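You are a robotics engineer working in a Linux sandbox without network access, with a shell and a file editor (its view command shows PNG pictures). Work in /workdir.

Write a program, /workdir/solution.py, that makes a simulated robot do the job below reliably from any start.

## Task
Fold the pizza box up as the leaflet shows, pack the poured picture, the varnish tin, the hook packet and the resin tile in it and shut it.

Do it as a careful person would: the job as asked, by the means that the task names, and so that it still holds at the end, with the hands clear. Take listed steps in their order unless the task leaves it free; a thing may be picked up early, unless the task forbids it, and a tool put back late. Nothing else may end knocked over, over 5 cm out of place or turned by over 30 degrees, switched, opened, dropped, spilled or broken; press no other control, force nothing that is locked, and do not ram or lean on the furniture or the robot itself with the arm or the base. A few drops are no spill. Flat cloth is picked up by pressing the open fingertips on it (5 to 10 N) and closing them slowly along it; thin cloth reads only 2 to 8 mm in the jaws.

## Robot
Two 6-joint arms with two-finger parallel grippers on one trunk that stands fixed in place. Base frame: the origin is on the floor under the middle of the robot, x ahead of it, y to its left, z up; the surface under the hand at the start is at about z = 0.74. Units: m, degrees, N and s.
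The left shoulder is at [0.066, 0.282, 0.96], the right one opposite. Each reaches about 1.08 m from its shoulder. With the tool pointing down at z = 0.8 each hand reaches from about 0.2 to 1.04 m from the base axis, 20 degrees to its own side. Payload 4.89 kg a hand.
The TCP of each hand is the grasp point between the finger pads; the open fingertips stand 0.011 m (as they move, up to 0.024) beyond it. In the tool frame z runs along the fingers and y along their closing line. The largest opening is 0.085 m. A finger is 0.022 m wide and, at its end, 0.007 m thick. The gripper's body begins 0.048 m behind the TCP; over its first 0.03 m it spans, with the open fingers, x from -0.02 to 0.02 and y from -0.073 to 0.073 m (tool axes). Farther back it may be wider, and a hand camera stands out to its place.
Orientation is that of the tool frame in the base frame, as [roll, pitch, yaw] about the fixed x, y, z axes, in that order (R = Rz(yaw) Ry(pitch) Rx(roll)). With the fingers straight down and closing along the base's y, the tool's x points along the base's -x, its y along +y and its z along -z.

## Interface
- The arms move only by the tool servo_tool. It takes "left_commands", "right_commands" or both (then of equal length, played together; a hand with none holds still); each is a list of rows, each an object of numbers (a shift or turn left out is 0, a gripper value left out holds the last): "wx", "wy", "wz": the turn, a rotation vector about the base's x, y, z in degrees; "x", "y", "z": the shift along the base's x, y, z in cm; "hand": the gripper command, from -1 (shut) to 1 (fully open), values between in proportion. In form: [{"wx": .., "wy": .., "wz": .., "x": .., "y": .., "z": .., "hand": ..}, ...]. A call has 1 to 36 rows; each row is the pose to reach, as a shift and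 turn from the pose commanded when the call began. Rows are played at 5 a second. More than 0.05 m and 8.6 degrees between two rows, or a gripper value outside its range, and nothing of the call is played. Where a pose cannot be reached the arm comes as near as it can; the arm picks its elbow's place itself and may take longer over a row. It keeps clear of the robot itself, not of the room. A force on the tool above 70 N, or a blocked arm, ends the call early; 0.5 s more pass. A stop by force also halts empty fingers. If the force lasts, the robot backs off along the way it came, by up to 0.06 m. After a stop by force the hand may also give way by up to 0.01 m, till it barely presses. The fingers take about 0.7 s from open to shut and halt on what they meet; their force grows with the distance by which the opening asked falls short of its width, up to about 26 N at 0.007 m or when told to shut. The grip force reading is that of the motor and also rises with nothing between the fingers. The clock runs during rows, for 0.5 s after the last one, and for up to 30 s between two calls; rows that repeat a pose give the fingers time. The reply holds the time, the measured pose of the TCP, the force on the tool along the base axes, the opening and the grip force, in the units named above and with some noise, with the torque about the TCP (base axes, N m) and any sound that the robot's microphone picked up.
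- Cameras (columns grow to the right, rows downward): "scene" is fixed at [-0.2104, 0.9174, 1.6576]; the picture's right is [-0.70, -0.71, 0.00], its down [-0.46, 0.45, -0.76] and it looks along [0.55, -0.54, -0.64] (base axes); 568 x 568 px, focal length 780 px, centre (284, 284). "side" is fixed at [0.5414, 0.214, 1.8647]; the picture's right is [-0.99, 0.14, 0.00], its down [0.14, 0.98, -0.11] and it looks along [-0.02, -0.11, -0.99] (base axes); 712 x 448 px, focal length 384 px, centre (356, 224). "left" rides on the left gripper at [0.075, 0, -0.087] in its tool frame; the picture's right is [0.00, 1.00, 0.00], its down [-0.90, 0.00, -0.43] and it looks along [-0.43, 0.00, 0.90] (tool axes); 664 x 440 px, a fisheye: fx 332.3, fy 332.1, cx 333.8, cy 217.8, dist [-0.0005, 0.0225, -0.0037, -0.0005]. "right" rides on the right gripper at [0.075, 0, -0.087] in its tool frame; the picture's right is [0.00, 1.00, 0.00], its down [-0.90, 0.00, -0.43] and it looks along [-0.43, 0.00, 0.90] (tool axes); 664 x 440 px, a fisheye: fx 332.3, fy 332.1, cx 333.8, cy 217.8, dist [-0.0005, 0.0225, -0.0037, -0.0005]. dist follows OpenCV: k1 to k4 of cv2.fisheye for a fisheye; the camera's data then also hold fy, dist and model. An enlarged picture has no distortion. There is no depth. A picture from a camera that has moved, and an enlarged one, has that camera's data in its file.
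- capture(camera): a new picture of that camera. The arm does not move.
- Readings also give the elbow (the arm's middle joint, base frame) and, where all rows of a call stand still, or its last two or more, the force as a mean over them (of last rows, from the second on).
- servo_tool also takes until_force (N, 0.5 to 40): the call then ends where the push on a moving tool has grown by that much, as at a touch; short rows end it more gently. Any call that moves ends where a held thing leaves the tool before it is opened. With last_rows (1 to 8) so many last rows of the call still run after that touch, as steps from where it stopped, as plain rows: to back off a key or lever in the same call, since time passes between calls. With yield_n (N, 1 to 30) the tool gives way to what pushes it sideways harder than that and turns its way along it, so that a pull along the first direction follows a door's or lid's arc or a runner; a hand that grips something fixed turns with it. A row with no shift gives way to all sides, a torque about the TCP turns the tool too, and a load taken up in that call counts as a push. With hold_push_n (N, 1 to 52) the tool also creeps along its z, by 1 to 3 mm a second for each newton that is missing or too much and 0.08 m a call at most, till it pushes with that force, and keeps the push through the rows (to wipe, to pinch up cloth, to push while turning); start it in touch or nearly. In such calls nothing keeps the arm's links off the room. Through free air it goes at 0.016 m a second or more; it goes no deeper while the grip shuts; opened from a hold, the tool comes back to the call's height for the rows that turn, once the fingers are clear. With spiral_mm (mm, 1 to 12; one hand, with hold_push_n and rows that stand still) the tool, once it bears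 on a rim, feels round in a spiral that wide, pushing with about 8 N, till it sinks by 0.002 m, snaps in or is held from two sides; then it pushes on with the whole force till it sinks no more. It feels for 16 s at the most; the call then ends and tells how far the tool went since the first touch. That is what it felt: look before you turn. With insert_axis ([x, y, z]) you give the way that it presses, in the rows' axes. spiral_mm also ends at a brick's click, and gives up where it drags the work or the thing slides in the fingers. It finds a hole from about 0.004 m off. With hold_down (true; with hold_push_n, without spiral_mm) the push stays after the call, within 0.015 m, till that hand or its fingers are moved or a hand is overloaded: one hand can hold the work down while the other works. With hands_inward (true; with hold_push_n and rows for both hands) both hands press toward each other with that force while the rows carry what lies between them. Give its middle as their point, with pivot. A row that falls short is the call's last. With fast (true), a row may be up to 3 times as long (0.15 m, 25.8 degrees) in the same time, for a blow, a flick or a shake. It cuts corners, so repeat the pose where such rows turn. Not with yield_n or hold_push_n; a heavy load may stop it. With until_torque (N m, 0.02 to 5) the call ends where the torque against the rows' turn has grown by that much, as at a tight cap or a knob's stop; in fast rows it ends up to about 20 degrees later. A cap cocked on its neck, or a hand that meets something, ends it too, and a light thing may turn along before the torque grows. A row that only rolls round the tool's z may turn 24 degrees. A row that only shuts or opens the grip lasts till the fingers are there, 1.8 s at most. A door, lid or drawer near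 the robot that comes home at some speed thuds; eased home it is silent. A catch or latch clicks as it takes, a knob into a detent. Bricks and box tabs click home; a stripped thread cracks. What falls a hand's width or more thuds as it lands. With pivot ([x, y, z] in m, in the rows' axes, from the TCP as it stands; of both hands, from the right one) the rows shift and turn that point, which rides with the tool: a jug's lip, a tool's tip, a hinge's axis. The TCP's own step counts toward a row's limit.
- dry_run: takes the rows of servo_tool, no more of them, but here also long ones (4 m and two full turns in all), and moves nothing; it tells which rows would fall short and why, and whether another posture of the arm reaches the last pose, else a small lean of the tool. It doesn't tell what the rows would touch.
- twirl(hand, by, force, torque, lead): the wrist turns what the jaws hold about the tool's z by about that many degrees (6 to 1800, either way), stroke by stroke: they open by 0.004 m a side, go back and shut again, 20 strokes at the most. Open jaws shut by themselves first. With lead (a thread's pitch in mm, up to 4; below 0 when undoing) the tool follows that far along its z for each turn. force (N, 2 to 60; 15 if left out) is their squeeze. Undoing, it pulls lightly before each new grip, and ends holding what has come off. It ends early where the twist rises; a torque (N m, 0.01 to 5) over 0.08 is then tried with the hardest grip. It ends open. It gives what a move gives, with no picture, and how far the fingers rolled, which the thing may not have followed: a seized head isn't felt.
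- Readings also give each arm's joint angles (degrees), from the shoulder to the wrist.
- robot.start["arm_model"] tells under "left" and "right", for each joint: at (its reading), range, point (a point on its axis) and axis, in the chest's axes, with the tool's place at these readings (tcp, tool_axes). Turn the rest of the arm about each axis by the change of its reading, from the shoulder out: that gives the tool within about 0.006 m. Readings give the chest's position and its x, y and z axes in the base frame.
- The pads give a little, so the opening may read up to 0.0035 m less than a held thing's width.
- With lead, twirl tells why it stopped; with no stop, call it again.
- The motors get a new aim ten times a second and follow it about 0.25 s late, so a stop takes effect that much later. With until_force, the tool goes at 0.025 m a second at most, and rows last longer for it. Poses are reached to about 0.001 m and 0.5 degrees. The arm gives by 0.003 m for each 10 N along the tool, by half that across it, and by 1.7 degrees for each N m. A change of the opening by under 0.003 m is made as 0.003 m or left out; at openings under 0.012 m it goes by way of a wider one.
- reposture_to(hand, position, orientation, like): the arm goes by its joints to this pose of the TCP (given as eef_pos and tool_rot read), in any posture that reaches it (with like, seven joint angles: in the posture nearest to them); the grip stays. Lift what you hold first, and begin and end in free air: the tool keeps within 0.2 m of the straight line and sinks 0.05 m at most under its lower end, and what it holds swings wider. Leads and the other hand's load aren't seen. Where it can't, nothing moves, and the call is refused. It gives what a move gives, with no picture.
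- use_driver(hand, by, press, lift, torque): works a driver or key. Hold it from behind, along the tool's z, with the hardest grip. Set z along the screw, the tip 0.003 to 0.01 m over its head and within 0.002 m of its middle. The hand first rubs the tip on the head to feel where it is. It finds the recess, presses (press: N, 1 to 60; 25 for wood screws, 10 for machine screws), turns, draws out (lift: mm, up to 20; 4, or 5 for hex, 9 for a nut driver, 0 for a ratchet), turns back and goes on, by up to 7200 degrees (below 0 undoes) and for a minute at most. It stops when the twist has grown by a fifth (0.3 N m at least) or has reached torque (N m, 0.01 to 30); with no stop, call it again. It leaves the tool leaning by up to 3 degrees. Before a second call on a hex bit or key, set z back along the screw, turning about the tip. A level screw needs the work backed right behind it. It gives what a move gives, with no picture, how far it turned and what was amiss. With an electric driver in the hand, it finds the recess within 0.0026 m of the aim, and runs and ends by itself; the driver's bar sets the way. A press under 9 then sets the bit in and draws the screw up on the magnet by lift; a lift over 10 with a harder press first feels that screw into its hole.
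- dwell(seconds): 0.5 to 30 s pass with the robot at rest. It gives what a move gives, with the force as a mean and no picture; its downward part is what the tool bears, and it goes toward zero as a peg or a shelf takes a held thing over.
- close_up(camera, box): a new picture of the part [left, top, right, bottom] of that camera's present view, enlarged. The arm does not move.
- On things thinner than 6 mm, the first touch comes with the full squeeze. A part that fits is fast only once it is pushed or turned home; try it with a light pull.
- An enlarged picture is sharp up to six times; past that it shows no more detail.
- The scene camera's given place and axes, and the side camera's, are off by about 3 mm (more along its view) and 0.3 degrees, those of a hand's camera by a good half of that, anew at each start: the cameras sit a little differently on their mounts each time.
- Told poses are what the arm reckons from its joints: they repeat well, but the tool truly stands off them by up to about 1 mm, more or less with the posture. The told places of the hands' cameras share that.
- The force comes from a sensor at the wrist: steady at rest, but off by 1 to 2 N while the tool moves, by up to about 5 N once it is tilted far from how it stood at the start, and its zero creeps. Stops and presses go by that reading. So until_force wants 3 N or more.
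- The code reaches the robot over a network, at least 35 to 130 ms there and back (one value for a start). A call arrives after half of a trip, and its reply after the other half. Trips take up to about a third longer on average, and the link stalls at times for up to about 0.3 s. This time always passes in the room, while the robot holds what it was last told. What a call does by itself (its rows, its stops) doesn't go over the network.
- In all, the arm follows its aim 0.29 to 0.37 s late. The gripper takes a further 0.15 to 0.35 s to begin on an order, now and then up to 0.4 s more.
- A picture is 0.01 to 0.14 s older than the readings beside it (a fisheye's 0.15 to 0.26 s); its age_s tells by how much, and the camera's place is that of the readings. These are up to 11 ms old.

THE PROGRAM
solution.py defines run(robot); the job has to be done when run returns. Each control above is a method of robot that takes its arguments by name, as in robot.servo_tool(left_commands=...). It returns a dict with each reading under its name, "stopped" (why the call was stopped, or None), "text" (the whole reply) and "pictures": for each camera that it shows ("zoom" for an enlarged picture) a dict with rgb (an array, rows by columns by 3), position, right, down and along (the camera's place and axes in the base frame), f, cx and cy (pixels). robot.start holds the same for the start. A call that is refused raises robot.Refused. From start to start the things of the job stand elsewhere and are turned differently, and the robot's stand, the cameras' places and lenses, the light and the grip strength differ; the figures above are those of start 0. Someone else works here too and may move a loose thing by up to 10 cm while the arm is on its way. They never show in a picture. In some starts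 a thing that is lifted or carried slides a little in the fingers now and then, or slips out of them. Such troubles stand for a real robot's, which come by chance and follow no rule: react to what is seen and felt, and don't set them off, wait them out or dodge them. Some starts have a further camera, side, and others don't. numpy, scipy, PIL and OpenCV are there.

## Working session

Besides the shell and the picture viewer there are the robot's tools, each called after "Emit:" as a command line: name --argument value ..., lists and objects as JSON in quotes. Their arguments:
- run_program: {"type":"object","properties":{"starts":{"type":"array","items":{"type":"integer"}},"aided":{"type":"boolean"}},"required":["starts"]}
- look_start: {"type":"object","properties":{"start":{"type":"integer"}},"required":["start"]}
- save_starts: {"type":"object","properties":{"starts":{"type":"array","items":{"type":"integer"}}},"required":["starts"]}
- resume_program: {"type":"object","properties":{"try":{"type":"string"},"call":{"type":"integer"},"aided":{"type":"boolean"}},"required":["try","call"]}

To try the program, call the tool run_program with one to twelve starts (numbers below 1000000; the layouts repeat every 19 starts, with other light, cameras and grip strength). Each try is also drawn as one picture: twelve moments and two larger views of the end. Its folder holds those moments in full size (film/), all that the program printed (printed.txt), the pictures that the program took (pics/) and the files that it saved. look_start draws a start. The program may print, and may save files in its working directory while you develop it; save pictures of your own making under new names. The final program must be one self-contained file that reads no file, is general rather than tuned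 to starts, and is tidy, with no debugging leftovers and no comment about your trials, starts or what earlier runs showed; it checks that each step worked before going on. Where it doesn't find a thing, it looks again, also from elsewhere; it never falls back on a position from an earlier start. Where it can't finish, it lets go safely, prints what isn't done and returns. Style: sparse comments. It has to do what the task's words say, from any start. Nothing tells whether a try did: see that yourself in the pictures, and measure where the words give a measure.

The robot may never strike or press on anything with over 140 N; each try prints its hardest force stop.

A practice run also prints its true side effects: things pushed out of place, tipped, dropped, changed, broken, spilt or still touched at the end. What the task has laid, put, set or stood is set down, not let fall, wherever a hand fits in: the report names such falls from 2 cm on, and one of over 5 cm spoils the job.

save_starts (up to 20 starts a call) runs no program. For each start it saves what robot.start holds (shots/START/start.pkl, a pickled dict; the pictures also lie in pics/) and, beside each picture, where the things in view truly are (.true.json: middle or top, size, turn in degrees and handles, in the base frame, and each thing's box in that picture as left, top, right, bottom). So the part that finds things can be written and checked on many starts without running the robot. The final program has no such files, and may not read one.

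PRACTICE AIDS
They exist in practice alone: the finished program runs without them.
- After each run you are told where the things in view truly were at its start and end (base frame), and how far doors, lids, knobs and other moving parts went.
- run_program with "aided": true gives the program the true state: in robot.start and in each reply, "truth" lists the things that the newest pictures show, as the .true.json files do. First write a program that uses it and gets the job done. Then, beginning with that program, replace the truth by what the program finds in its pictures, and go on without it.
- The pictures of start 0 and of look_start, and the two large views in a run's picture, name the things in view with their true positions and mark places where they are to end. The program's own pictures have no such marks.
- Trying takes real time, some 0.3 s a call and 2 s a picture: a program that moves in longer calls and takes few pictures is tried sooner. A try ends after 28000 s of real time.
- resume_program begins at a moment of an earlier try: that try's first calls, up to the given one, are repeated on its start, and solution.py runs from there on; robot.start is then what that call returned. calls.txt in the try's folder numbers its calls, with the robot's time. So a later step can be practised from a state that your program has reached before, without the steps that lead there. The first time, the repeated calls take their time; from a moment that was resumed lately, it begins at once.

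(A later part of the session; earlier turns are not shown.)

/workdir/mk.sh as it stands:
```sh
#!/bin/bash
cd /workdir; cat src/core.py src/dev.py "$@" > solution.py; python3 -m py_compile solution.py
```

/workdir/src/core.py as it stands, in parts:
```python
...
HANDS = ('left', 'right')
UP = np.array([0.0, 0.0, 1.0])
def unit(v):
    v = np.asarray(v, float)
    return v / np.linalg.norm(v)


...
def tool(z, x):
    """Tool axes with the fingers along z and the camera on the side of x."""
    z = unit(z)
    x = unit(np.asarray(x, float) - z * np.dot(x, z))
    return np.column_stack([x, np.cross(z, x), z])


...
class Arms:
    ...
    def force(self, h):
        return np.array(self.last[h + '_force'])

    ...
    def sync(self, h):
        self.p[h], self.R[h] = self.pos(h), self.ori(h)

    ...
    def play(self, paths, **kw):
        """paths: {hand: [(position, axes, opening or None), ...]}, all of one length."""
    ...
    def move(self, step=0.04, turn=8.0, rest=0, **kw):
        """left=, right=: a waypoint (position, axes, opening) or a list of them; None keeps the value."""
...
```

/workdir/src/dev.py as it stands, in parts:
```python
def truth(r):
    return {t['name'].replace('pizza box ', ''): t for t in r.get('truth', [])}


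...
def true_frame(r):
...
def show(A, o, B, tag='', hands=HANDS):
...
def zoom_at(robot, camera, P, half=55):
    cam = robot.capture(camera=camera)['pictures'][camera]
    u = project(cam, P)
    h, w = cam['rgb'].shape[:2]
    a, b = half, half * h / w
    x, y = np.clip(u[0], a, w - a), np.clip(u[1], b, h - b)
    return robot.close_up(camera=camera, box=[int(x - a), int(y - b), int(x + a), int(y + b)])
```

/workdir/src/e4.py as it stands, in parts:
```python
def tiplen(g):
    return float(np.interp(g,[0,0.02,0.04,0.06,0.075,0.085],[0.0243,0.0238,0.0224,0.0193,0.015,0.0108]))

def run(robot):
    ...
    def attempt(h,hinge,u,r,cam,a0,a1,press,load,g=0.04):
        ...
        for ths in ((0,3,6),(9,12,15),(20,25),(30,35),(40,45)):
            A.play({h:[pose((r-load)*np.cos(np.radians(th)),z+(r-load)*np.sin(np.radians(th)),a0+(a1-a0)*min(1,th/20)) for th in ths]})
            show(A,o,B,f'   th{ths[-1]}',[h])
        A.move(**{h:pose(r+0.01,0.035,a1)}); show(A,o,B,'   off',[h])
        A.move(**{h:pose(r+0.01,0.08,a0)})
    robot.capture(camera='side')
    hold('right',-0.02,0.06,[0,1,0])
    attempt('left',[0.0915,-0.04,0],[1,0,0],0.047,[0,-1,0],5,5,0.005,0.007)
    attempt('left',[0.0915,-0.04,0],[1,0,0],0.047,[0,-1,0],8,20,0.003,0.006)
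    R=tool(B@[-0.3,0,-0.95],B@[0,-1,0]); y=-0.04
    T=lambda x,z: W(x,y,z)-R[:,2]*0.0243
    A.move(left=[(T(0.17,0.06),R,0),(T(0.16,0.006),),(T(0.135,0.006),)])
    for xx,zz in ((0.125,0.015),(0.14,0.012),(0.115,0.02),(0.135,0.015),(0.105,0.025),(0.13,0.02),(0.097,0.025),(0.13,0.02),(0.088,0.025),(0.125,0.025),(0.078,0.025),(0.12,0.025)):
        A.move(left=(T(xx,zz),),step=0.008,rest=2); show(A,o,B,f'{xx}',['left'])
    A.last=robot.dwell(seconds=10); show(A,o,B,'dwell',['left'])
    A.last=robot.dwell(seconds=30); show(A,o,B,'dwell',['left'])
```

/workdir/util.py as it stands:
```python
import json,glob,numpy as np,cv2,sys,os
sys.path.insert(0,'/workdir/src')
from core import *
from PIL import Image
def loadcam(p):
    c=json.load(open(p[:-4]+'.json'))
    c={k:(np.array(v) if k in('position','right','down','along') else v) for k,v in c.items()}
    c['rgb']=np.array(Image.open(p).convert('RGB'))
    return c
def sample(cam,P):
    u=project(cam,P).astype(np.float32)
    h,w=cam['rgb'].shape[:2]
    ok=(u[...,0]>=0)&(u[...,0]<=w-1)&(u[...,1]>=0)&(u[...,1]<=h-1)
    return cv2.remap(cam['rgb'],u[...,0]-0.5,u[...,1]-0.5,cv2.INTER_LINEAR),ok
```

Emit:
run_program --starts '[16]' --aided true

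```text
start 16: the program ran to its end; ended at 107 s after 39 calls; force stops 0; side effects: home box is still touched; picture: runs/013_start16/film.png
truly, at the start (base frame, m): pizza box middle [0.676, 0.068, 0.741], turned 178.0 degrees; poured picture middle [0.747, 0.437, 0.748], turned -102.0 degrees; pizza box inside top [0.676, 0.067, 0.743], turned 178.0 degrees; varnish tin middle [0.609, 0.4, 0.749], turned -152.0 degrees; hook packet middle [0.86, -0.256, 0.749], turned 78.0 degrees; resin tile middle [0.539, -0.411, 0.748], turned -135.0 degrees; pizza box lid middle [0.667, -0.168, 0.741], turned to 0.0 degrees (shut 90.0, open 0.0); pizza box lid flap middle [0.663, -0.279, 0.741], turned to 0.0 degrees (shut 90.0, open 0.0); pizza box right lid wing middle [0.562, -0.167, 0.741], turned to 0.0 degrees (shut 90.0, open 0.0); pizza box inner wall middle [0.682, 0.243, 0.741], turned to 0.0 degrees (shut 90.0, open 0.0); pizza box left lid wing middle [0.773, -0.175, 0.741], turned to 0.0 degrees (shut 90.0, open 0.0); pizza box right front ear middle [0.565, 0.195, 0.741], turned to -0.0 degrees (shut 90.0, open 0.0); pizza box wall top middle [0.681, 0.216, 0.741], turned to -0.0 degrees (shut 90.0, open 0.0); pizza box back wall middle [0.672, -0.052, 0.741], turned to -0.0 degrees (shut 90.0, open 0.0); pizza box front wall middle [0.68, 0.189, 0.741], turned to -0.0 degrees (shut 90.0, open 0.0); pizza box right back ear middle [0.556, -0.048, 0.741], turned to 0.0 degrees (shut 90.0, open 0.0)
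truly, at the end (base frame, m): pizza box middle [0.688, 0.069, 0.741], turned 176.0 degrees; poured picture middle [0.747, 0.437, 0.748], turned -102.0 degrees; pizza box inside top [0.688, 0.067, 0.743], turned 176.0 degrees; varnish tin middle [0.609, 0.4, 0.749], turned -152.0 degrees; hook packet middle [0.86, -0.256, 0.749], turned 78.0 degrees; resin tile middle [0.539, -0.411, 0.748], turned -135.0 degrees; pizza box right side middle [0.575, 0.077, 0.75], turned to 21.3 degrees (shut 90.0, open 0.0); pizza box back wall middle [0.68, -0.051, 0.742], turned to 0.2 degrees (shut 90.0, open 0.0); pizza box right front ear middle [0.583, 0.199, 0.75], turned to 0.0 degrees (shut 90.0, open 0.0); pizza box left side middle [0.804, 0.061, 0.742], turned to 0.1 degrees (shut 90.0, open 0.0); pizza box left back ear middle [0.795, -0.059, 0.742], turned to 0.2 degrees (shut 90.0, open 0.0); pizza box right back ear middle [0.566, -0.043, 0.75], turned to 0.0 degrees (shut 90.0, open 0.0); pizza box front wall middle [0.697, 0.19, 0.742], turned to 0.1 degrees (shut 90.0, open 0.0); pizza box lid middle [0.672, -0.167, 0.742], turned to -0.2 degrees (shut 90.0, open 0.0); pizza box wall top middle [0.699, 0.217, 0.742], turned to -0.0 degrees (shut 90.0, open 0.0); pizza box left lid wing middle [0.777, -0.177, 0.742], turned to -0.0 degrees (shut 90.0, open 0.0)
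truly, parts that move: pizza box lid turns from 90 (shut) to 0 (open) degrees: 0 at the start, -0.2 to 0 on the way, -0.2 at the end; pizza box lid flap turns from 90 (shut) to 0 (open) degrees: 0 at the start, 0 to 0 on the way, 0 at the end; pizza box right lid wing turns from 90 (shut) to 0 (open) degrees: 0 at the start, 0 to 0 on the way, 0 at the end; pizza box inner wall turns from 90 (shut) to 0 (open) degrees: 0 at the start, 0 to 0 on the way, -0 at the end; pizza box left lid wing turns from 90 (shut) to 0 (open) degrees: 0 at the start, 0 to 0 on the way, -0 at the end; pizza box right front ear turns from 90 (shut) to 0 (open) degrees: -0 at the start, -0 to -0 on the way, 0 at the end; pizza box wall top turns from 90 (shut) to 0 (open) degrees: -0 at the start, -0 to -0 on the way, -0 at the end; pizza box back wall turns from 90 (shut) to 0 (open) degrees: -0 at the start, -0 to 0.2 on the way, 0.2 at the end
```

```bash
cd /workdir; ./L
```

```text
/workdir/runs/013_start16
8.3 press r [-20.5 59.6 12.8] f[8.9 8.2 43.7] w86  box[0 0 1] y178 t0 
18.4 == a5-5 press0.005 load0.007 z=0.6 l [117.9 -40.1 24.2] f[14.4 -0.1 13.8] w44  box[-1 -1 1] y178 t0 
19.7    th6 l [117.1 -40.6 27.4] f[11.2 -1.9 -0.9] w42 rs=4 box[-2 -1 1] y178 t0 
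21.0    th15 l [115.9 -40.9 32.7] f[10.4 -1.6 -2.3] w42 rs=10 box[-2 -1 1] y178 t0 
22.1    th25 l [114.0 -41.0 38.9] f[10.5 -1.9 -2.6] w42 rs=18 box[-3 -1 1] y178 t0 
23.2    th35 l [110.5 -41.3 46.0] f[11.3 -3.1 -0.6] w42 rs=27 box[-3 -1 1] y178 t0 
24.3    th45 l [106.4 -41.0 52.1] f[11.2 -3.7 1.6] w42 rs=36 box[-3 -1 1] y178 t0 
25.9    off l [130.5 -40.4 59.3] f[0.2 0.6 0.1] w40 rs=12 box[-4 -1 1] y178 t0 
32.3 == a8-20 press0.003 load0.006 z=1.0 l [115.0 -40.7 25.6] f[10.1 -0.8 8.6] w42 rs=12 box[-4 -1 1] y178 t0 
33.6    th6 l [115.5 -41.0 30.9] f[6.4 0.4 0.0] w41 rs=17 box[-4 -1 1] y178 t0 
34.9    th15 l [115.7 -41.1 38.3] f[3.6 0.5 -1.9] w41 rs=24 box[-4 -1 1] y178 t0 
36.0    th25 l [114.3 -41.4 45.0] f[4.2 -0.6 -2.9] w41 rs=31 box[-4 -1 1] y178 t0 
37.1    th35 l [111.1 -41.4 50.9] f[4.0 0.6 -3.9] w41 rs=39 box[-4 -1 1] y178 t0 
38.2    th45 l [105.6 -41.4 56.7] f[3.7 -0.3 -3.5] w41 rs=48 box[-4 -1 1] y178 t0 
39.1    off l [133.4 -41.1 63.4] f[0.4 0.2 0.6] w40 rs=20 box[-4 -1 1] y178 t0 
43.4 0.125 l [138.3 -40.9 40.9] f[21.5 -4.2 10.2] w0 rs=35 box[-8 -1 1] y177 t0 
44.9 0.14 l [147.3 -39.6 35.6] f[0.5 0.1 0.2] w0 rs=21 box[-8 -1 1] y177 t0 
46.8 0.115 l [129.3 -40.9 46.3] f[23.1 -3.5 11.2] w0 rs=32 box[-11 -1 1] y176 t0 
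48.5 0.135 l [142.3 -39.7 38.7] f[0.4 0.2 0.5] w0 rs=21 box[-12 -1 1] y176 t0 
50.4 0.105 l [121.5 -40.4 55.9] f[31.3 -5.3 24.1] w0 rs=45 box[-13 -1 1] y176 t0 
52.3 0.13 l [137.1 -40.4 43.1] f[0.7 0.6 0.5] w0 rs=21 box[-13 -1 1] y176 t0 
54.4 0.097 l [104.4 -39.7 48.2] f[0.8 0.9 0.3] w0 rs=21 box[-13 -1 1] y176 t0 
56.5 0.13 l [137.3 -40.0 43.2] f[0.3 0.5 0.4] w0 rs=21 box[-13 -1 1] y176 t0 
58.8 0.088 l [95.4 -39.8 48.0] f[0.9 0.3 0.6] w0 rs=21 box[-13 -1 1] y176 t0 
61.1 0.125 l [132.4 -40.4 48.3] f[0.4 0.7 0.0] w0 rs=21 box[-13 -1 1] y176 t0 
63.4 0.078 l [85.7 -40.2 48.0] f[1.1 0.1 0.2] w0 rs=21 box[-13 -1 1] y176 t0 
65.7 0.12 l [127.0 -40.2 48.4] f[0.5 0.4 0.4] w0 rs=21 box[-13 -1 1] y176 t0 
76.2 dwell l [127.1 -40.2 48.3] f[0.4 0.4 0.4] w0 rs=21 box[-12 -1 1] y176 t0 
106.8 dwell l [127.1 -40.2 48.3] f[0.4 0.3 0.2] w0 rs=21 box[-12 -1 1] y176 t0 
```

```bash
cd /workdir
python3 - <<'E'
s=open('src/e4.py').read()
s=s[:s.index("    attempt('left',[0.0915,-0.04,0],[1,0,0],0.047,[0,-1,0],8,20")]
s+='''    h='left'; u=np.array([1.,0,0]); g=0.04; r=0.047
    hinge=np.array([0.0915-0.003,-0.04,0.0015])
    def pose(s,z,a):
        R=tool(B@(-u*np.sin(np.radians(a))-UP*np.cos(np.radians(a))),B@[0,-1,0])
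        sg=np.sign(R[:,1]@(B@u))
        return (W(*(hinge+u*s+UP*z))-R@[0,sg*g/2,tiplen(g)],R,g)
    def at(th):
        t=np.radians(th); a=np.interp(th,[70,110],[20,5]); f=np.radians(min(20,90-th))
        return pose(r*np.cos(t)+0.0015*np.sin(t)-0.01*np.sin(f), r*np.sin(t)-0.0015*np.cos(t)-0.01*np.cos(f), a)
    A.move(left=[pose(0.055,0.03,20),pose(0.05,0.002,20),at(16)])
    cur=16
    for top in (60,90,110,125,125,140):
        A.move(left=[at(t) for t in np.arange(cur+8,top,8)]+[at(top)],rest=2); show(A,o,B,f'top {top}',['left'])
        if top==125 and cur==80:
            A.last=robot.dwell(seconds=10); show(A,o,B,'dwell',['left'])
        cur=top-45
        A.move(left=[at(t) for t in np.arange(top-8,cur,-8)]+[at(cur)],rest=2); show(A,o,B,f'   back {cur}',['left'])
    A.move(left=at(70))
    A.last=robot.dwell(seconds=10); show(A,o,B,'dwell',['left'])
    A.last=robot.dwell(seconds=30); show(A,o,B,'dwell',['left'])
    A.last=robot.dwell(seconds=30); show(A,o,B,'dwell',['left'])
'''
open('src/e4.py','w').write(s)
E
./mk.sh src/e4.py
```

```text
(no output)
```

Emit:
run_program --starts '[16]' --aided true

```text
start 16: the program ran to its end; ended at 142 s after 32 calls; force stops 0; side effects: home box is still touched; picture: runs/014_start16/film.png
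truly, at the start (base frame, m): pizza box middle [0.676, 0.068, 0.741], turned 178.0 degrees; poured picture middle [0.747, 0.437, 0.748], turned -102.0 degrees; pizza box inside top [0.676, 0.067, 0.743], turned 178.0 degrees; varnish tin middle [0.609, 0.4, 0.749], turned -152.0 degrees; hook packet middle [0.86, -0.256, 0.749], turned 78.0 degrees; resin tile middle [0.539, -0.411, 0.748], turned -135.0 degrees; pizza box lid middle [0.667, -0.168, 0.741], turned to 0.0 degrees (shut 90.0, open 0.0); pizza box lid flap middle [0.663, -0.279, 0.741], turned to 0.0 degrees (shut 90.0, open 0.0); pizza box right lid wing middle [0.562, -0.167, 0.741], turned to 0.0 degrees (shut 90.0, open 0.0); pizza box inner wall middle [0.682, 0.243, 0.741], turned to 0.0 degrees (shut 90.0, open 0.0); pizza box left lid wing middle [0.773, -0.175, 0.741], turned to 0.0 degrees (shut 90.0, open 0.0); pizza box right front ear middle [0.565, 0.195, 0.741], turned to -0.0 degrees (shut 90.0, open 0.0); pizza box wall top middle [0.681, 0.216, 0.741], turned to -0.0 degrees (shut 90.0, open 0.0); pizza box back wall middle [0.672, -0.052, 0.741], turned to -0.0 degrees (shut 90.0, open 0.0); pizza box front wall middle [0.68, 0.189, 0.741], turned to -0.0 degrees (shut 90.0, open 0.0); pizza box right back ear middle [0.556, -0.048, 0.741], turned to 0.0 degrees (shut 90.0, open 0.0)
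truly, at the end (base frame, m): pizza box middle [0.682, 0.07, 0.741], turned 177.0 degrees; poured picture middle [0.747, 0.437, 0.748], turned -102.0 degrees; pizza box inside top [0.682, 0.068, 0.743], turned 177.0 degrees; varnish tin middle [0.609, 0.4, 0.749], turned -152.0 degrees; hook packet middle [0.86, -0.256, 0.749], turned 78.0 degrees; resin tile middle [0.539, -0.411, 0.748], turned -135.0 degrees; pizza box right side middle [0.583, 0.074, 0.765], turned to 72.7 degrees (shut 90.0, open 0.0); pizza box back wall middle [0.677, -0.051, 0.742], turned to 0.0 degrees (shut 90.0, open 0.0); pizza box right front ear middle [0.589, 0.196, 0.764], turned to 0.0 degrees (shut 90.0, open 0.0); pizza box left back ear middle [0.792, -0.056, 0.742], turned to 0.0 degrees (shut 90.0, open 0.0); pizza box left side middle [0.798, 0.064, 0.742], turned to 0.0 degrees (shut 90.0, open 0.0); pizza box right back ear middle [0.578, -0.046, 0.764], turned to 0.0 degrees (shut 90.0, open 0.0); pizza box front wall middle [0.687, 0.19, 0.742], turned to 0.0 degrees (shut 90.0, open 0.0); pizza box wall top middle [0.689, 0.218, 0.742], turned to -0.0 degrees (shut 90.0, open 0.0); pizza box lid middle [0.671, -0.166, 0.742], turned to -0.1 degrees (shut 90.0, open 0.0); pizza box inner wall middle [0.69, 0.245, 0.742], turned to -0.0 degrees (shut 90.0, open 0.0)
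truly, parts that move: pizza box lid turns from 90 (shut) to 0 (open) degrees: 0 at the start, -0.1 to 0 on the way, -0.1 at the end; pizza box lid flap turns from 90 (shut) to 0 (open) degrees: 0 at the start, 0 to 0 on the way, 0 at the end; pizza box right lid wing turns from 90 (shut) to 0 (open) degrees: 0 at the start, 0 to 0 on the way, 0 at the end; pizza box inner wall turns from 90 (shut) to 0 (open) degrees: 0 at the start, 0 to 0 on the way, -0 at the end; pizza box left lid wing turns from 90 (shut) to 0 (open) degrees: 0 at the start, 0 to 0 on the way, 0 at the end; pizza box right front ear turns from 90 (shut) to 0 (open) degrees: -0 at the start, -0 to -0 on the way, 0 at the end; pizza box wall top turns from 90 (shut) to 0 (open) degrees: -0 at the start, -0 to -0 on the way, -0 at the end; pizza box back wall turns from 90 (shut) to 0 (open) degrees: -0 at the start, -0 to 0.1 on the way, 0 at the end
```

```bash
cd /workdir; ./L | tail -n +8
```

```text
25.1    th45 l [102.4 -40.3 52.4] f[0.2 0.2 0.4] w40 rs=5 box[-3 -1 1] y178 t0 
26.0    off l [130.7 -40.4 58.4] f[0.3 0.4 0.3] w40 rs=5 box[-3 -1 1] y178 t0 
30.9 top 60 l [104.7 -41.0 62.5] f[19.4 -4.2 11.1] w44 rs=44 box[-5 -1 1] y177 t0 
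33.2    back 15 l [120.8 -40.9 31.5] f[4.8 -2.7 3.3] w41 rs=3 box[-5 -1 1] y177 t0 
36.3 top 90 l [76.6 -40.2 64.8] f[4.8 -0.4 2.3] w41 rs=82 box[-6 -1 1] y177 t0 
38.6    back 45 l [108.5 -40.5 52.2] f[0.5 0.2 1.0] w40 rs=42 box[-6 -1 1] y177 t0 
41.5 top 110 l [60.8 -40.6 61.6] f[4.7 1.9 1.8] w42 rs=100 box[-6 -1 1] y177 t0 
43.8    back 65 l [95.1 -40.4 61.8] f[1.3 0.5 0.3] w41 rs=61 box[-6 -1 1] y177 t0 
46.5 top 125 l [50.9 -40.1 58.6] f[3.6 1.3 3.7] w42 rs=116 box[-6 -1 1] y177 t0 
48.8    back 80 l [83.6 -40.3 65.1] f[1.4 -0.0 -0.5] w41 rs=74 box[-6 -1 1] y177 t0 
51.1 top 125 l [50.9 -39.9 58.4] f[3.5 0.3 4.5] w41 rs=116 box[-6 -1 1] y177 t0 
61.7 dwell l [50.7 -40.0 58.3] f[3.1 0.3 4.2] w41 rs=116 box[-6 -1 1] y177 t0 
64.0    back 80 l [83.4 -40.1 65.2] f[0.5 0.2 0.3] w41 rs=74 box[-6 -1 1] y177 t0 
66.7 top 140 l [42.8 -39.9 52.8] f[1.6 0.4 5.1] w41 rs=132 box[-6 -1 1] y177 t0 
69.0    back 95 l [71.8 -40.2 64.6] f[0.8 -0.2 0.5] w41 rs=88 box[-6 -1 1] y177 t0 
80.7 dwell l [92.0 -40.8 64.1] f[0.5 0.4 0.5] w40 rs=73 box[-6 -1 1] y177 t0 
111.2 dwell l [92.0 -40.8 64.1] f[0.5 0.4 0.5] w40 rs=73 box[-6 -2 1] y177 t0 
141.8 dwell l [92.0 -40.8 64.1] f[0.5 0.5 0.5] w40 rs=73 box[-6 -2 1] y177 t0 
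```

```bash
cd /workdir
cat > top.py <<'E'
from util import *
import pickle
X,Y=np.meshgrid(np.arange(1.35,0.3,-0.004),np.arange(0.75,-0.75,-0.004),indexing='ij')
P=np.stack([X,Y,0*X+0.742],-1)
tiles=[]
for s in range(19):
    d=pickle.load(open(f'shots/{s}/start.pkl','rb'))['pictures']
    M=np.zeros(P.shape,np.uint8)
    for c in ('scene','side'):
        im,ok=sample(d[c],P); M[ok]=im[ok]
    for x in (0.4,0.6,0.8,1.0):
        cv2.line(M,(0,int((1.35-x)/0.004)),(375,int((1.35-x)/0.004)),(0,255,255),1)
    cv2.line(M,(187,0),(187,262),(0,255,255),1)
    cv2.putText(M,str(s),(5,25),0,0.9,(255,0,0),2)
    tiles.append(M)
tiles.append(tiles[0]*0)
Image.fromarray(np.vstack([np.hstack(tiles[i*4:i*4+4]) for i in range(5)])).save('v/m.jpg',quality=88)
E
python3 top.py
```

```text
(no output)
```

View /workdir/v/m.jpg

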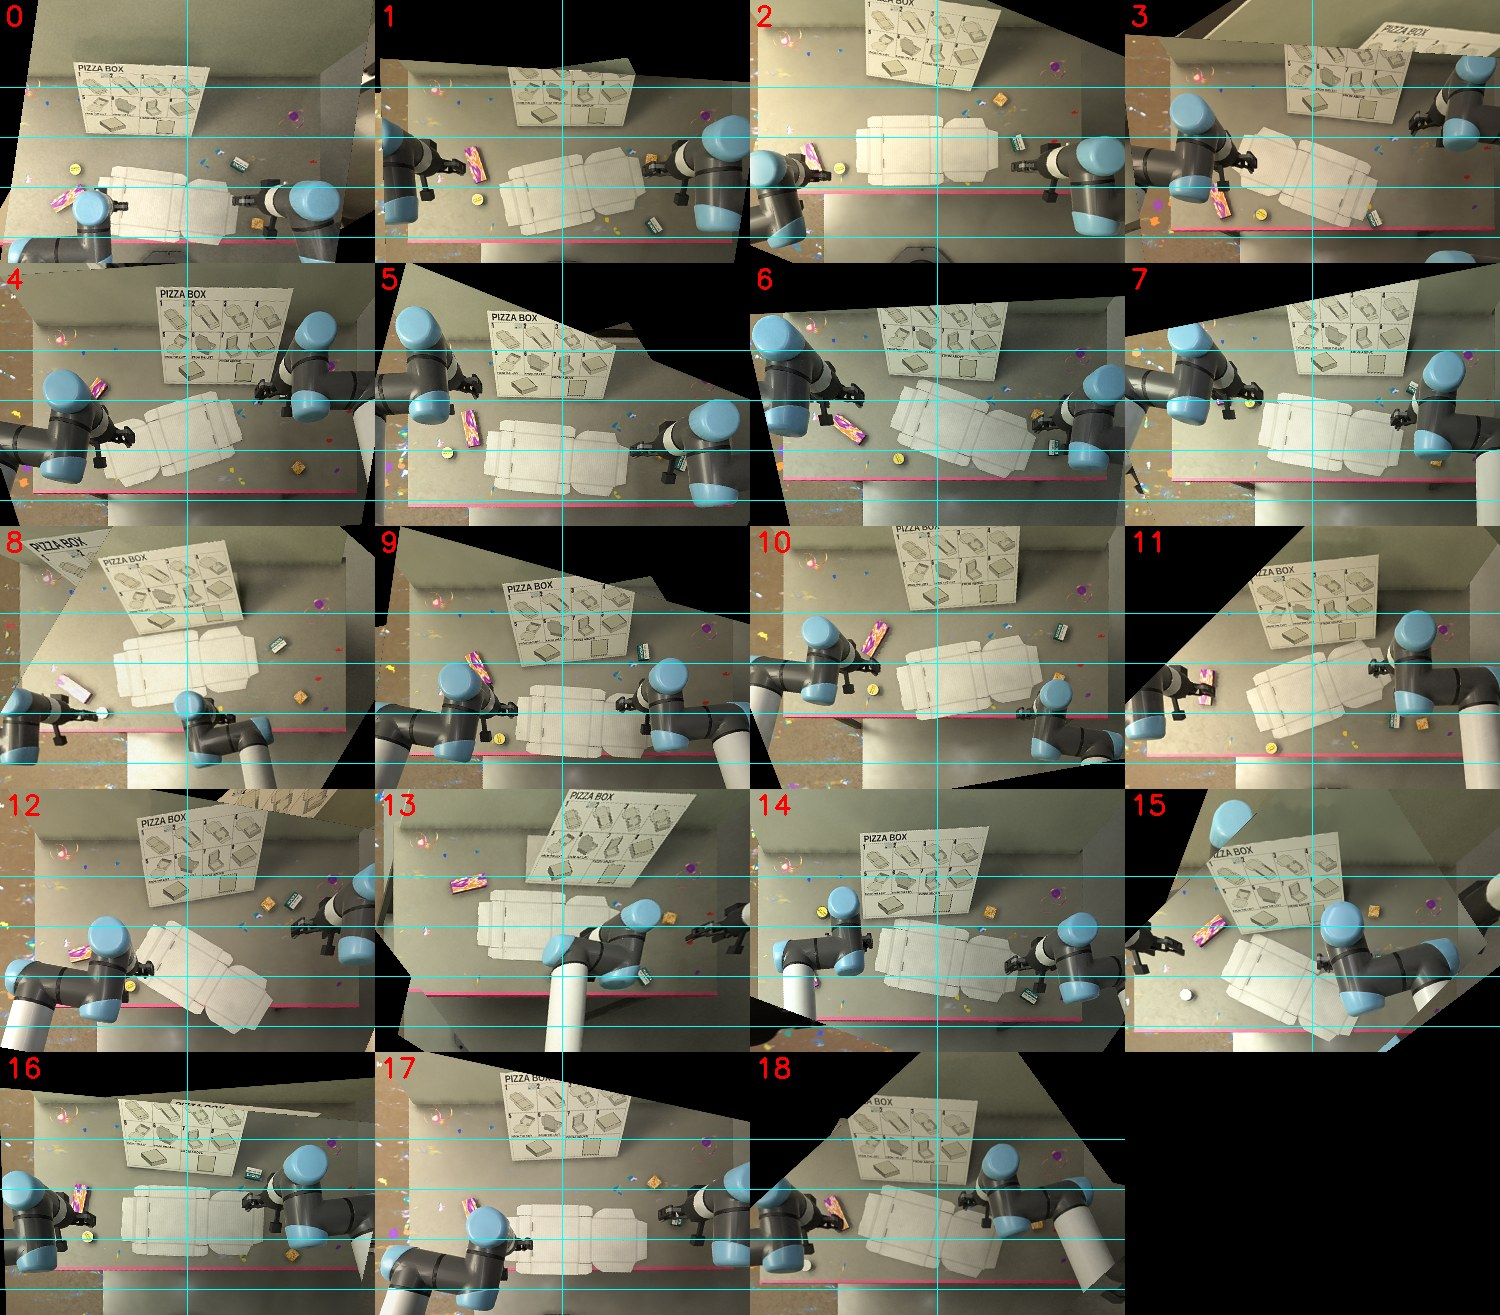

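```bash
cd /workdir
cat > src/fold.py <<'E'


PAD = 0.0062
CARD = 0.003


def tip_length(g):
    return float(np.sqrt(0.05715**2 - (g / 2 - 0.0053)**2) - 0.0326)


def cosd(a):
    return np.cos(np.radians(a))


def sind(a):
    return np.sin(np.radians(a))


class Job:
    def __init__(self, robot):
        self.robot = robot
        self.A = Arms(robot)
        self.table = 0.74

    def set_frame(self, o, v):
        self.o = np.array([o[0], o[1], self.table])
        self.v = unit([v[0], v[1], 0])
        self.u = np.cross(self.v, UP)
        self.u *= np.sign(self.u[0])
        self.F, self.L = ('left', 'right') if self.v[1] < 0 else ('right', 'left')

    def at(self, u, v, z=0.0):
        return self.o + self.u * u + self.v * v + UP * z

    def own(self, h):
        return -self.v if h == self.F else self.v

    def pad(self, point, out, tilt, cam, g):
        """Pose that puts the inner edge of the outer fingertip at point, leaning outward by tilt."""
        R = tool(-out * sind(tilt) - UP * cosd(tilt), cam)
        side = np.sign(R[:, 1] @ (out * cosd(tilt) - UP * sind(tilt)))
        return point - R @ [0, side * g / 2, tip_length(g)], R, g

    def tips(self, point, cam, g, z=-UP):
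        R = tool(z, cam)
        return point - R[:, 2] * tip_length(g), R, g

    def rise(self, h, z=0.12):
        p = self.A.p[h].copy()
        if p[2] < self.table + z:
            p[2] = self.table + z
            self.A.move(**{h: (p,)})

    def go(self, h, pose, z=0.12):
        """Up, over and down."""
        a, b = self.A.p[h].copy(), pose[0].copy()
        a[2], b[2] = max(a[2], self.table + z), max(b[2], self.table + z)
        self.A.move(**{h: [(a,), (b,) + tuple(pose[1:]), pose]}, rest=1)

    def park(self, h):
        self.go(h, self.tips(self.at(0, 0.07, 0.2) + self.own(h) * 0.3, self.own(h), 0.04))

    def hold(self, h, u, v, force=45, g=0.04, cam=None):
        A = self.A
        cam = self.own(h) if cam is None else cam
        self.go(h, self.tips(self.at(u, v, 0.009), cam, g))
        A.move(**{h: self.tips(self.at(u, v, 0.0), cam, g)}, step=0.003)
        A.move(**{h: (None,)}, rest=4, hold_push_n=force, hold_down=True)
        f = A.force(h) * [1, 1, 0]
        A.move(**{h: (A.p[h] + f / 4000,)}, rest=2, hold_push_n=force, hold_down=True)
        self.note('hold')

    def release(self, h, z=0.12):
        self.A.sync(h)
        self.rise(h, z)

    def pry(self, h, hinge, out, r, cam, tilts, load, top=40, g=0.04):
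        """Push the card's edge towards its crease and carry it up by friction."""
        A = self.A
        P = lambda s, z, a: self.pad(hinge + out * s + UP * z, out, a, cam, g)
        a0, a1 = tilts
        self.go(h, P(r + 0.006, 0.008, a0), z=0.075)
        z = PAD * sind(a0)
        A.move(**{h: [P(r + 0.006, z - 0.005, a0), P(r - load, z - 0.005, a0)]}, step=0.004, rest=1)
        self.note('load')
        arc = [P((r - load) * cosd(t), z + (r - load) * sind(t), a0 + (a1 - a0) * min(1, t / 20)) for t in np.arange(0, top + 0.1, min(4, 0.17 / r))]
        A.play({h: arc + arc[-1:]})
        self.note('pried')
        return A.force(h) @ out > 2

    def crease(self, h, hinge, out, r, cam, over=174, slide=0.0, g=0.04, overhang=False):
        A = self.A
        if not overhang:
            self.pry(h, hinge, out, r, cam, (5, 5), 0.009, 24)
            A.move(**{h: (A.p[h] + out * 0.02,)})
        self.pry(h, hinge, out, r, cam, (8, 18), 0.006)
        rho = r - 0.011
        P = lambda t: self.pad(hinge + out * (rho * cosd(t) + CARD / 2 * sind(t)) + UP * (CARD / 2 + rho * sind(t) - CARD / 2 * cosd(t)),
                               out, np.interp(t, [70, 110], [18, 6]), cam, g)
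        A.move(**{h: [P(t) for t in np.linspace(55, over, 13)]}, rest=2)
        self.note('over')
        A.move(**{h: [P(t) for t in np.linspace(over - 15, 80, 6)]}, rest=1)
        self.note('back')

    def ear(self, h, side, end, over=172):
        """Sweep an ear round with the shut fingers."""
        A = self.A
        hinge = self.at(side * 0.0915, end * 0.0932, 0.022)
        cam = self.own(h)

        def P(t, extra=0.0):
            d = self.v * end * cosd(t) - self.u * side * sind(t)
            n = self.u * side * cosd(t) + self.v * end * sind(t)
            a, b = abs(n @ self.v), abs(n @ self.u)
            reach = max(0.011 * a + PAD * b, 0.0075 * a + 0.0135 * b)
            return self.tips(hinge + d * 0.033 + n * (reach + CARD / 2 + extra), cam, 0.0)
        self.go(h, P(0, 0.015), z=0.09)
        A.move(**{h: [P(t) for t in np.linspace(0, over, 15)]}, rest=2)
        self.note('ear over')
        A.move(**{h: [P(t) for t in np.linspace(over - 20, 70, 5)]})
        self.rise(h, 0.09)
        self.note('ear')

    def drag(self, o, v):
        A = self.A
        spots = {self.F: -0.04, self.L: 0.24}
        pose = lambda h, z: self.tips(self.at(0, spots[h], z), self.own(h), 0.04)
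        A.move(**{h: [pose(h, 0.1), pose(h, 0.008)] for h in HANDS}, rest=1)
        A.move(**{h: pose(h, -0.001) for h in HANDS}, step=0.003, rest=1)
        self.note('drag0')
        o0, v0 = self.o, self.v
        ways = {h: [] for h in HANDS}
        for t in np.linspace(0, 1, 7)[1:]:
            self.set_frame(o0 + (o - o0) * t, v0 + (v - v0) * t)
            for h in HANDS:
                ways[h].append(pose(h, -0.001))
        A.move(**ways, step=0.012, rest=1)
        self.note('drag1')
        A.move(**{h: pose(h, 0.1) for h in HANDS})
E
cat >> src/dev.py <<'E'


def dev_note(self, tag=''):
    A = self.A
    B = np.column_stack([self.u, self.v, UP])
    show(A, self.o, B, tag)


def dev_locate(self, snap=False):
    if snap or 'pizza box' not in truth(self.A.last):
        self.A.last = dict(self.A.last, truth=self.robot.capture(camera='side')['truth'])
    o, B = true_frame(self.A.last)
    T = truth(self.A.last)
    v = B[:, 1]
    vs = [np.cross(t['axis'], UP) for t in T.values() if 'axis' in t and abs(np.dot(t['axis'], v)) < 0.1 and abs(t['axis'][2]) < 0.05]
    for n in ('lid', 'lid flap'):
        if n in T and T[n]['pivot'][2] < 0.745:
            d = np.array(T[n]['pivot']) - o
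            v = unit(d * [1, 1, 0])
    self.set_frame(o, v)


EDGES = {16: 0.445, 17: 0.465, 2: 0.575}
E
cat > src/e5.py <<'E'
Job.note = dev_note
Job.locate = dev_locate

def run(robot):
    J = Job(robot); A=J.A
    J.locate(True)
    sg=np.sign(J.v[1])
    J.drag(np.array([0.445+0.10,-sg*0.08,0.74]),np.array([0,sg,0.]))
    J.locate(True); J.note('dragged')
    F,L=J.F,J.L
    J.hold(L,0,0.065); J.locate()
    J.crease(F,J.at(-0.0915,-0.05),-J.u,0.047,-J.v,overhang=True); J.locate()
    J.go(F,J.tips(J.at(0.1,-0.08,0.1),-J.v,0.04))
    J.crease(F,J.at(0.0915,-0.05),J.u,0.047,-J.v); J.locate()
    J.rise(F)
    J.ear(F,1,-1); J.ear(F,-1,-1)
    J.release(L); J.go(L,J.tips(J.at(0,0.22,0.1),J.v,0.0))
    J.hold(F,0,-0.04,25); J.locate()
    J.ear(L,1,1); J.ear(L,-1,1)
    J.release(F)
    robot.capture(camera='scene')
E
sed -i 's#cat src/core.py src/dev.py#cat src/core.py src/fold.py src/dev.py#' mk.sh; ./mk.sh src/e5.py
```

```text
(no output)
```

Emit:
run_program --starts '[16]' --aided true

```text
start 16: the program ran to its end; ended at 109 s after 50 calls; force stops 1, the hardest at 70 N; side effects: none; picture: runs/015_start16/film.png
truly, at the start (base frame, m): pizza box middle [0.676, 0.068, 0.741], turned 178.0 degrees; poured picture middle [0.747, 0.437, 0.748], turned -102.0 degrees; pizza box inside top [0.676, 0.067, 0.743], turned 178.0 degrees; varnish tin middle [0.609, 0.4, 0.749], turned -152.0 degrees; hook packet middle [0.86, -0.256, 0.749], turned 78.0 degrees; resin tile middle [0.539, -0.411, 0.748], turned -135.0 degrees; pizza box lid middle [0.667, -0.168, 0.741], turned to 0.0 degrees (shut 90.0, open 0.0); pizza box lid flap middle [0.663, -0.279, 0.741], turned to 0.0 degrees (shut 90.0, open 0.0); pizza box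 right lid wing middle [0.562, -0.167, 0.741], turned to 0.0 degrees (shut 90.0, open 0.0); pizza box inner wall middle [0.682, 0.243, 0.741], turned to 0.0 degrees (shut 90.0, open 0.0); pizza box left lid wing middle [0.773, -0.175, 0.741], turned to 0.0 degrees (shut 90.0, open 0.0); pizza box right front ear middle [0.565, 0.195, 0.741], turned to -0.0 degrees (shut 90.0, open 0.0); pizza box wall top middle [0.681, 0.216, 0.741], turned to -0.0 degrees (shut 90.0, open 0.0); pizza box back wall middle [0.672, -0.052, 0.741], turned to -0.0 degrees (shut 90.0, open 0.0); pizza box front wall middle [0.68, 0.189, 0.741], turned to -0.0 degrees (shut 90.0, open 0.0); pizza box right back ear middle [0.556, -0.048, 0.741], turned to 0.0 degrees (shut 90.0, open 0.0)
truly, at the end (base frame, m): pizza box middle [0.619, 0.079, 0.742], turned 175.0 degrees; poured picture middle [0.747, 0.437, 0.748], turned -102.0 degrees; pizza box inside top [0.619, 0.077, 0.743], turned 175.0 degrees; varnish tin middle [0.609, 0.4, 0.749], turned -152.0 degrees; hook packet middle [0.86, -0.256, 0.749], turned 78.0 degrees; resin tile middle [0.539, -0.411, 0.748], turned -135.0 degrees; pizza box right back ear middle [0.51, -0.032, 0.764], turned to -10.5 degrees (shut 90.0, open 0.0); pizza box right side middle [0.524, 0.087, 0.765], turned to 80.0 degrees (shut 90.0, open 0.0); pizza box back wall middle [0.61, -0.042, 0.742], turned to 0.0 degrees (shut 90.0, open 0.0); pizza box front wall middle [0.629, 0.199, 0.742], turned to 0.1 degrees (shut 90.0, open 0.0); pizza box left front ear middle [0.699, 0.17, 0.774], turned to 81.1 degrees (shut 90.0, open 0.0); pizza box right front ear middle [0.525, 0.208, 0.764], turned to -17.2 degrees (shut 90.0, open 0.0); pizza box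 left side middle [0.719, 0.071, 0.764], turned to 70.6 degrees (shut 90.0, open 0.0); pizza box wall top middle [0.631, 0.226, 0.742], turned to -0.1 degrees (shut 90.0, open 0.0); pizza box right lid wing middle [0.495, -0.151, 0.742], turned to 0.2 degrees (shut 90.0, open 0.0); pizza box left back ear middle [0.686, -0.024, 0.773], turned to 80.9 degrees (shut 90.0, open 0.0)
truly, parts that move: pizza box lid turns from 90 (shut) to 0 (open) degrees: 0 at the start, 0 to 0 on the way, -0 at the end; pizza box lid flap turns from 90 (shut) to 0 (open) degrees: 0 at the start, 0 to 0 on the way, 0 at the end; pizza box right lid wing turns from 90 (shut) to 0 (open) degrees: 0 at the start, 0 to 0.2 on the way, 0.2 at the end; pizza box inner wall turns from 90 (shut) to 0 (open) degrees: 0 at the start, 0 to 0.3 on the way, 0.3 at the end; pizza box left lid wing turns from 90 (shut) to 0 (open) degrees: 0 at the start, 0 to 0 on the way, 0 at the end; pizza box right front ear turns from 90 (shut) to 0 (open) degrees: -0 at the start, -51.7 to 1.3 on the way, -17.2 at the end; pizza box wall top turns from 90 (shut) to 0 (open) degrees: -0 at the start, -0.2 to -0 on the way, -0.1 at the end; pizza box back wall turns from 90 (shut) to 0 (open) degrees: -0 at the start, -0 to 0.3 on the way, 0 at the end
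```

```bash
cd /workdir; ./L
```

```text
/workdir/runs/015_start16
5.5 drag0 l [0.2 -39.8 25.6] f[-0.5 -0.6 8.7] w41 | r [0.2 240.0 25.0] f[-1.8 0.7 7.2] w41  box[0 0 1] y178 t0 
8.8 drag1 l [1.9 -39.6 25.4] f[2.9 -0.5 7.8] w40 | r [2.5 240.3 25.1] f[3.8 0.7 8.0] w40  box[53 3 1] y178 t0 
10.8 dragged l [-53.7 -41.1 122.7] f[-0.2 0.2 -0.2] w40 | r [-43.8 238.6 122.5] f[-0.5 0.7 0.0] w41  box[0 0 2] y178 t0 
19.4 hold l [-54.3 -40.8 123.0] f[0.0 0.3 -0.3] w40 | r [1.0 64.6 23.9] f[-4.6 3.5 45.6] w44  box[0 0 1] y178 t0 
24.7 load l [-119.9 -49.9 21.4] f[-12.4 0.0 4.6] w43 | r [0.6 64.5 23.9] f[-3.7 3.4 44.9] w44  box[1 -0 1] y178 t0 
26.3 pried l [-120.8 -50.2 28.2] f[-3.2 -1.0 -1.4] w40 | r [0.9 64.5 23.9] f[-3.7 2.8 45.0] w44 rs=7 box[1 -1 1] y178 t0 ['stopped in row 3 (left hand): the held thing left the tool; the commanded pose is now the measured one']
30.7 over l [-39.4 -49.0 39.3] f[-7.8 1.9 15.7] w44 | r [2.1 64.7 23.7] f[-0.9 2.0 43.8] w44 rbe=-52 rfe=-52 rs=154 box[5 -0 1] y177 t0 
32.8 back l [-84.5 -50.2 65.3] f[-0.2 0.1 0.1] w41 | r [2.3 64.7 23.7] f[-0.7 2.3 44.4] w44 rbe=-27 rfe=-27 rs=80 box[5 -0 1] y177 t0 
40.3 load l [117.2 -50.9 24.0] f[14.0 -1.9 1.4] w43 | r [-2.0 65.0 23.6] f[-2.4 2.0 45.1] w44 rbe=-27 rs=80 box[-1 0 1] y178 t0 
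42.6 pried l [113.5 -51.4 40.7] f[11.0 -2.3 -2.1] w42 | r [-2.2 64.8 23.6] f[-2.6 2.5 45.2] w44 ls=20 rbe=-27 rs=80 box[-2 0 1] y178 t0 
47.5 load l [118.9 -49.7 25.8] f[4.3 0.2 5.3] w41 | r [-2.3 64.7 23.6] f[-2.2 2.2 44.8] w44 ls=4 rbe=-27 rs=80 box[-2 0 1] y178 t0 
50.8 pried l [113.3 -50.1 55.1] f[5.4 0.6 -4.0] w41 | r [-2.3 64.6 23.6] f[-2.7 1.9 44.8] w44 ls=38 rbe=-27 rs=80 box[-2 0 1] y178 t0 
55.2 over l [44.3 -50.0 41.9] f[7.9 -1.7 15.6] w44 | r [-2.5 64.6 23.6] f[-2.4 1.6 44.7] w44 lbe=-30 lfe=-30 ls=148 rbe=-27 rfe=-27 rs=80 box[-2 0 1] y178 t0 
58.2 back l [87.3 -49.2 65.3] f[-0.1 0.3 -0.7] w40 | r [-2.4 64.6 23.6] f[-2.5 1.6 45.0] w44 lbe=-12 lfe=-12 ls=78 rbe=-27 rs=80 box[-2 0 1] y178 t0 
66.4 ear over l [71.4 -61.8 47.3] f[-0.5 0.1 0.1] w0 | r [-1.3 64.5 23.6] f[-2.4 1.8 44.8] w44 lbe=-12 lfe=157 ls=70 rbe=-27 rs=80 box[0 0 1] y178 t0 
69.2 ear l [64.9 -116.9 90.8] f[-0.2 0.3 -0.1] w0 | r [-1.2 64.5 23.6] f[-2.5 1.6 44.1] w44 lbe=-12 lfe=81 ls=70 rbe=-27 rs=80 box[-0 -1 1] y178 t0 
73.5 ear over l [-78.3 -128.4 58.6] f[-1.0 -0.1 3.2] w0 | r [-0.6 64.7 25.4] f[-0.7 0.3 7.6] w39 lbe=-12 lfe=81 ls=70 rbe=-27 rfe=1 rs=122 box[0 0 1] y178 t0 ['stops so far: 1, the hardest at 70 N', 'stopped in row 7 (right hand): the force on the tool passed its limit at 70 N (the readings are from after the']
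76.6 ear l [-64.6 -117.7 89.6] f[0.1 0.4 -0.6] w0 | r [-0.5 64.2 25.0] f[0.4 -0.2 5.2] w39 lbe=-12 lfe=81 ls=70 rbe=-27 rfe=-10 rs=80 box[12 -0 1] y172 t0 ['stops so far: 1, the hardest at 70 N']
88.4 hold l [1.2 -40.7 25.1] f[-2.3 -0.9 25.7] w42 | r [-0.9 220.4 122.4] f[-0.3 0.3 0.5] w0 lfe=81 ls=70 rfe=-10 rs=80 box[12 -0 1] y172 t0 ['stops so far: 1, the hardest at 70 N']
94.8 ear over l [-15.2 -39.0 25.1] f[-2.2 -1.0 25.5] w42 | r [70.4 63.4 44.8] f[-0.8 1.1 0.6] w0 lbe=156 lfe=81 ls=71 rbe=-27 rfe=-10 rs=80 box[0 0 1] y171 t0 ['stops so far: 1, the hardest at 70 N']
98.5 ear l [-15.2 -38.9 25.1] f[-2.4 -1.1 25.3] w42 | r [64.8 118.4 88.0] f[-0.4 0.6 0.3] w0 lbe=81 lfe=81 ls=71 rfe=-10 rs=80 box[0 0 1] y172 t0 ['stops so far: 1, the hardest at 70 N']
105.1 ear over l [-13.1 -41.4 24.6] f[0.9 -8.0 26.1] w42 | r [-72.1 63.8 44.1] f[-2.2 1.8 2.0] w0 lbe=81 lfe=81 ls=71 rbe=-18 rfe=-17 rs=131 box[8 -5 1] y174 t0 ['stops so far: 1, the hardest at 70 N']
107.9 ear l [-12.8 -39.3 24.5] f[2.0 -0.8 26.5] w42 | r [-65.8 118.3 87.0] f[-0.1 0.1 0.0] w0 lfe=81 ls=71 rbe=-10 rfe=-17 rs=115 box[9 -2 1] y175 t0 ['stops so far: 1, the hardest at 70 N']
```

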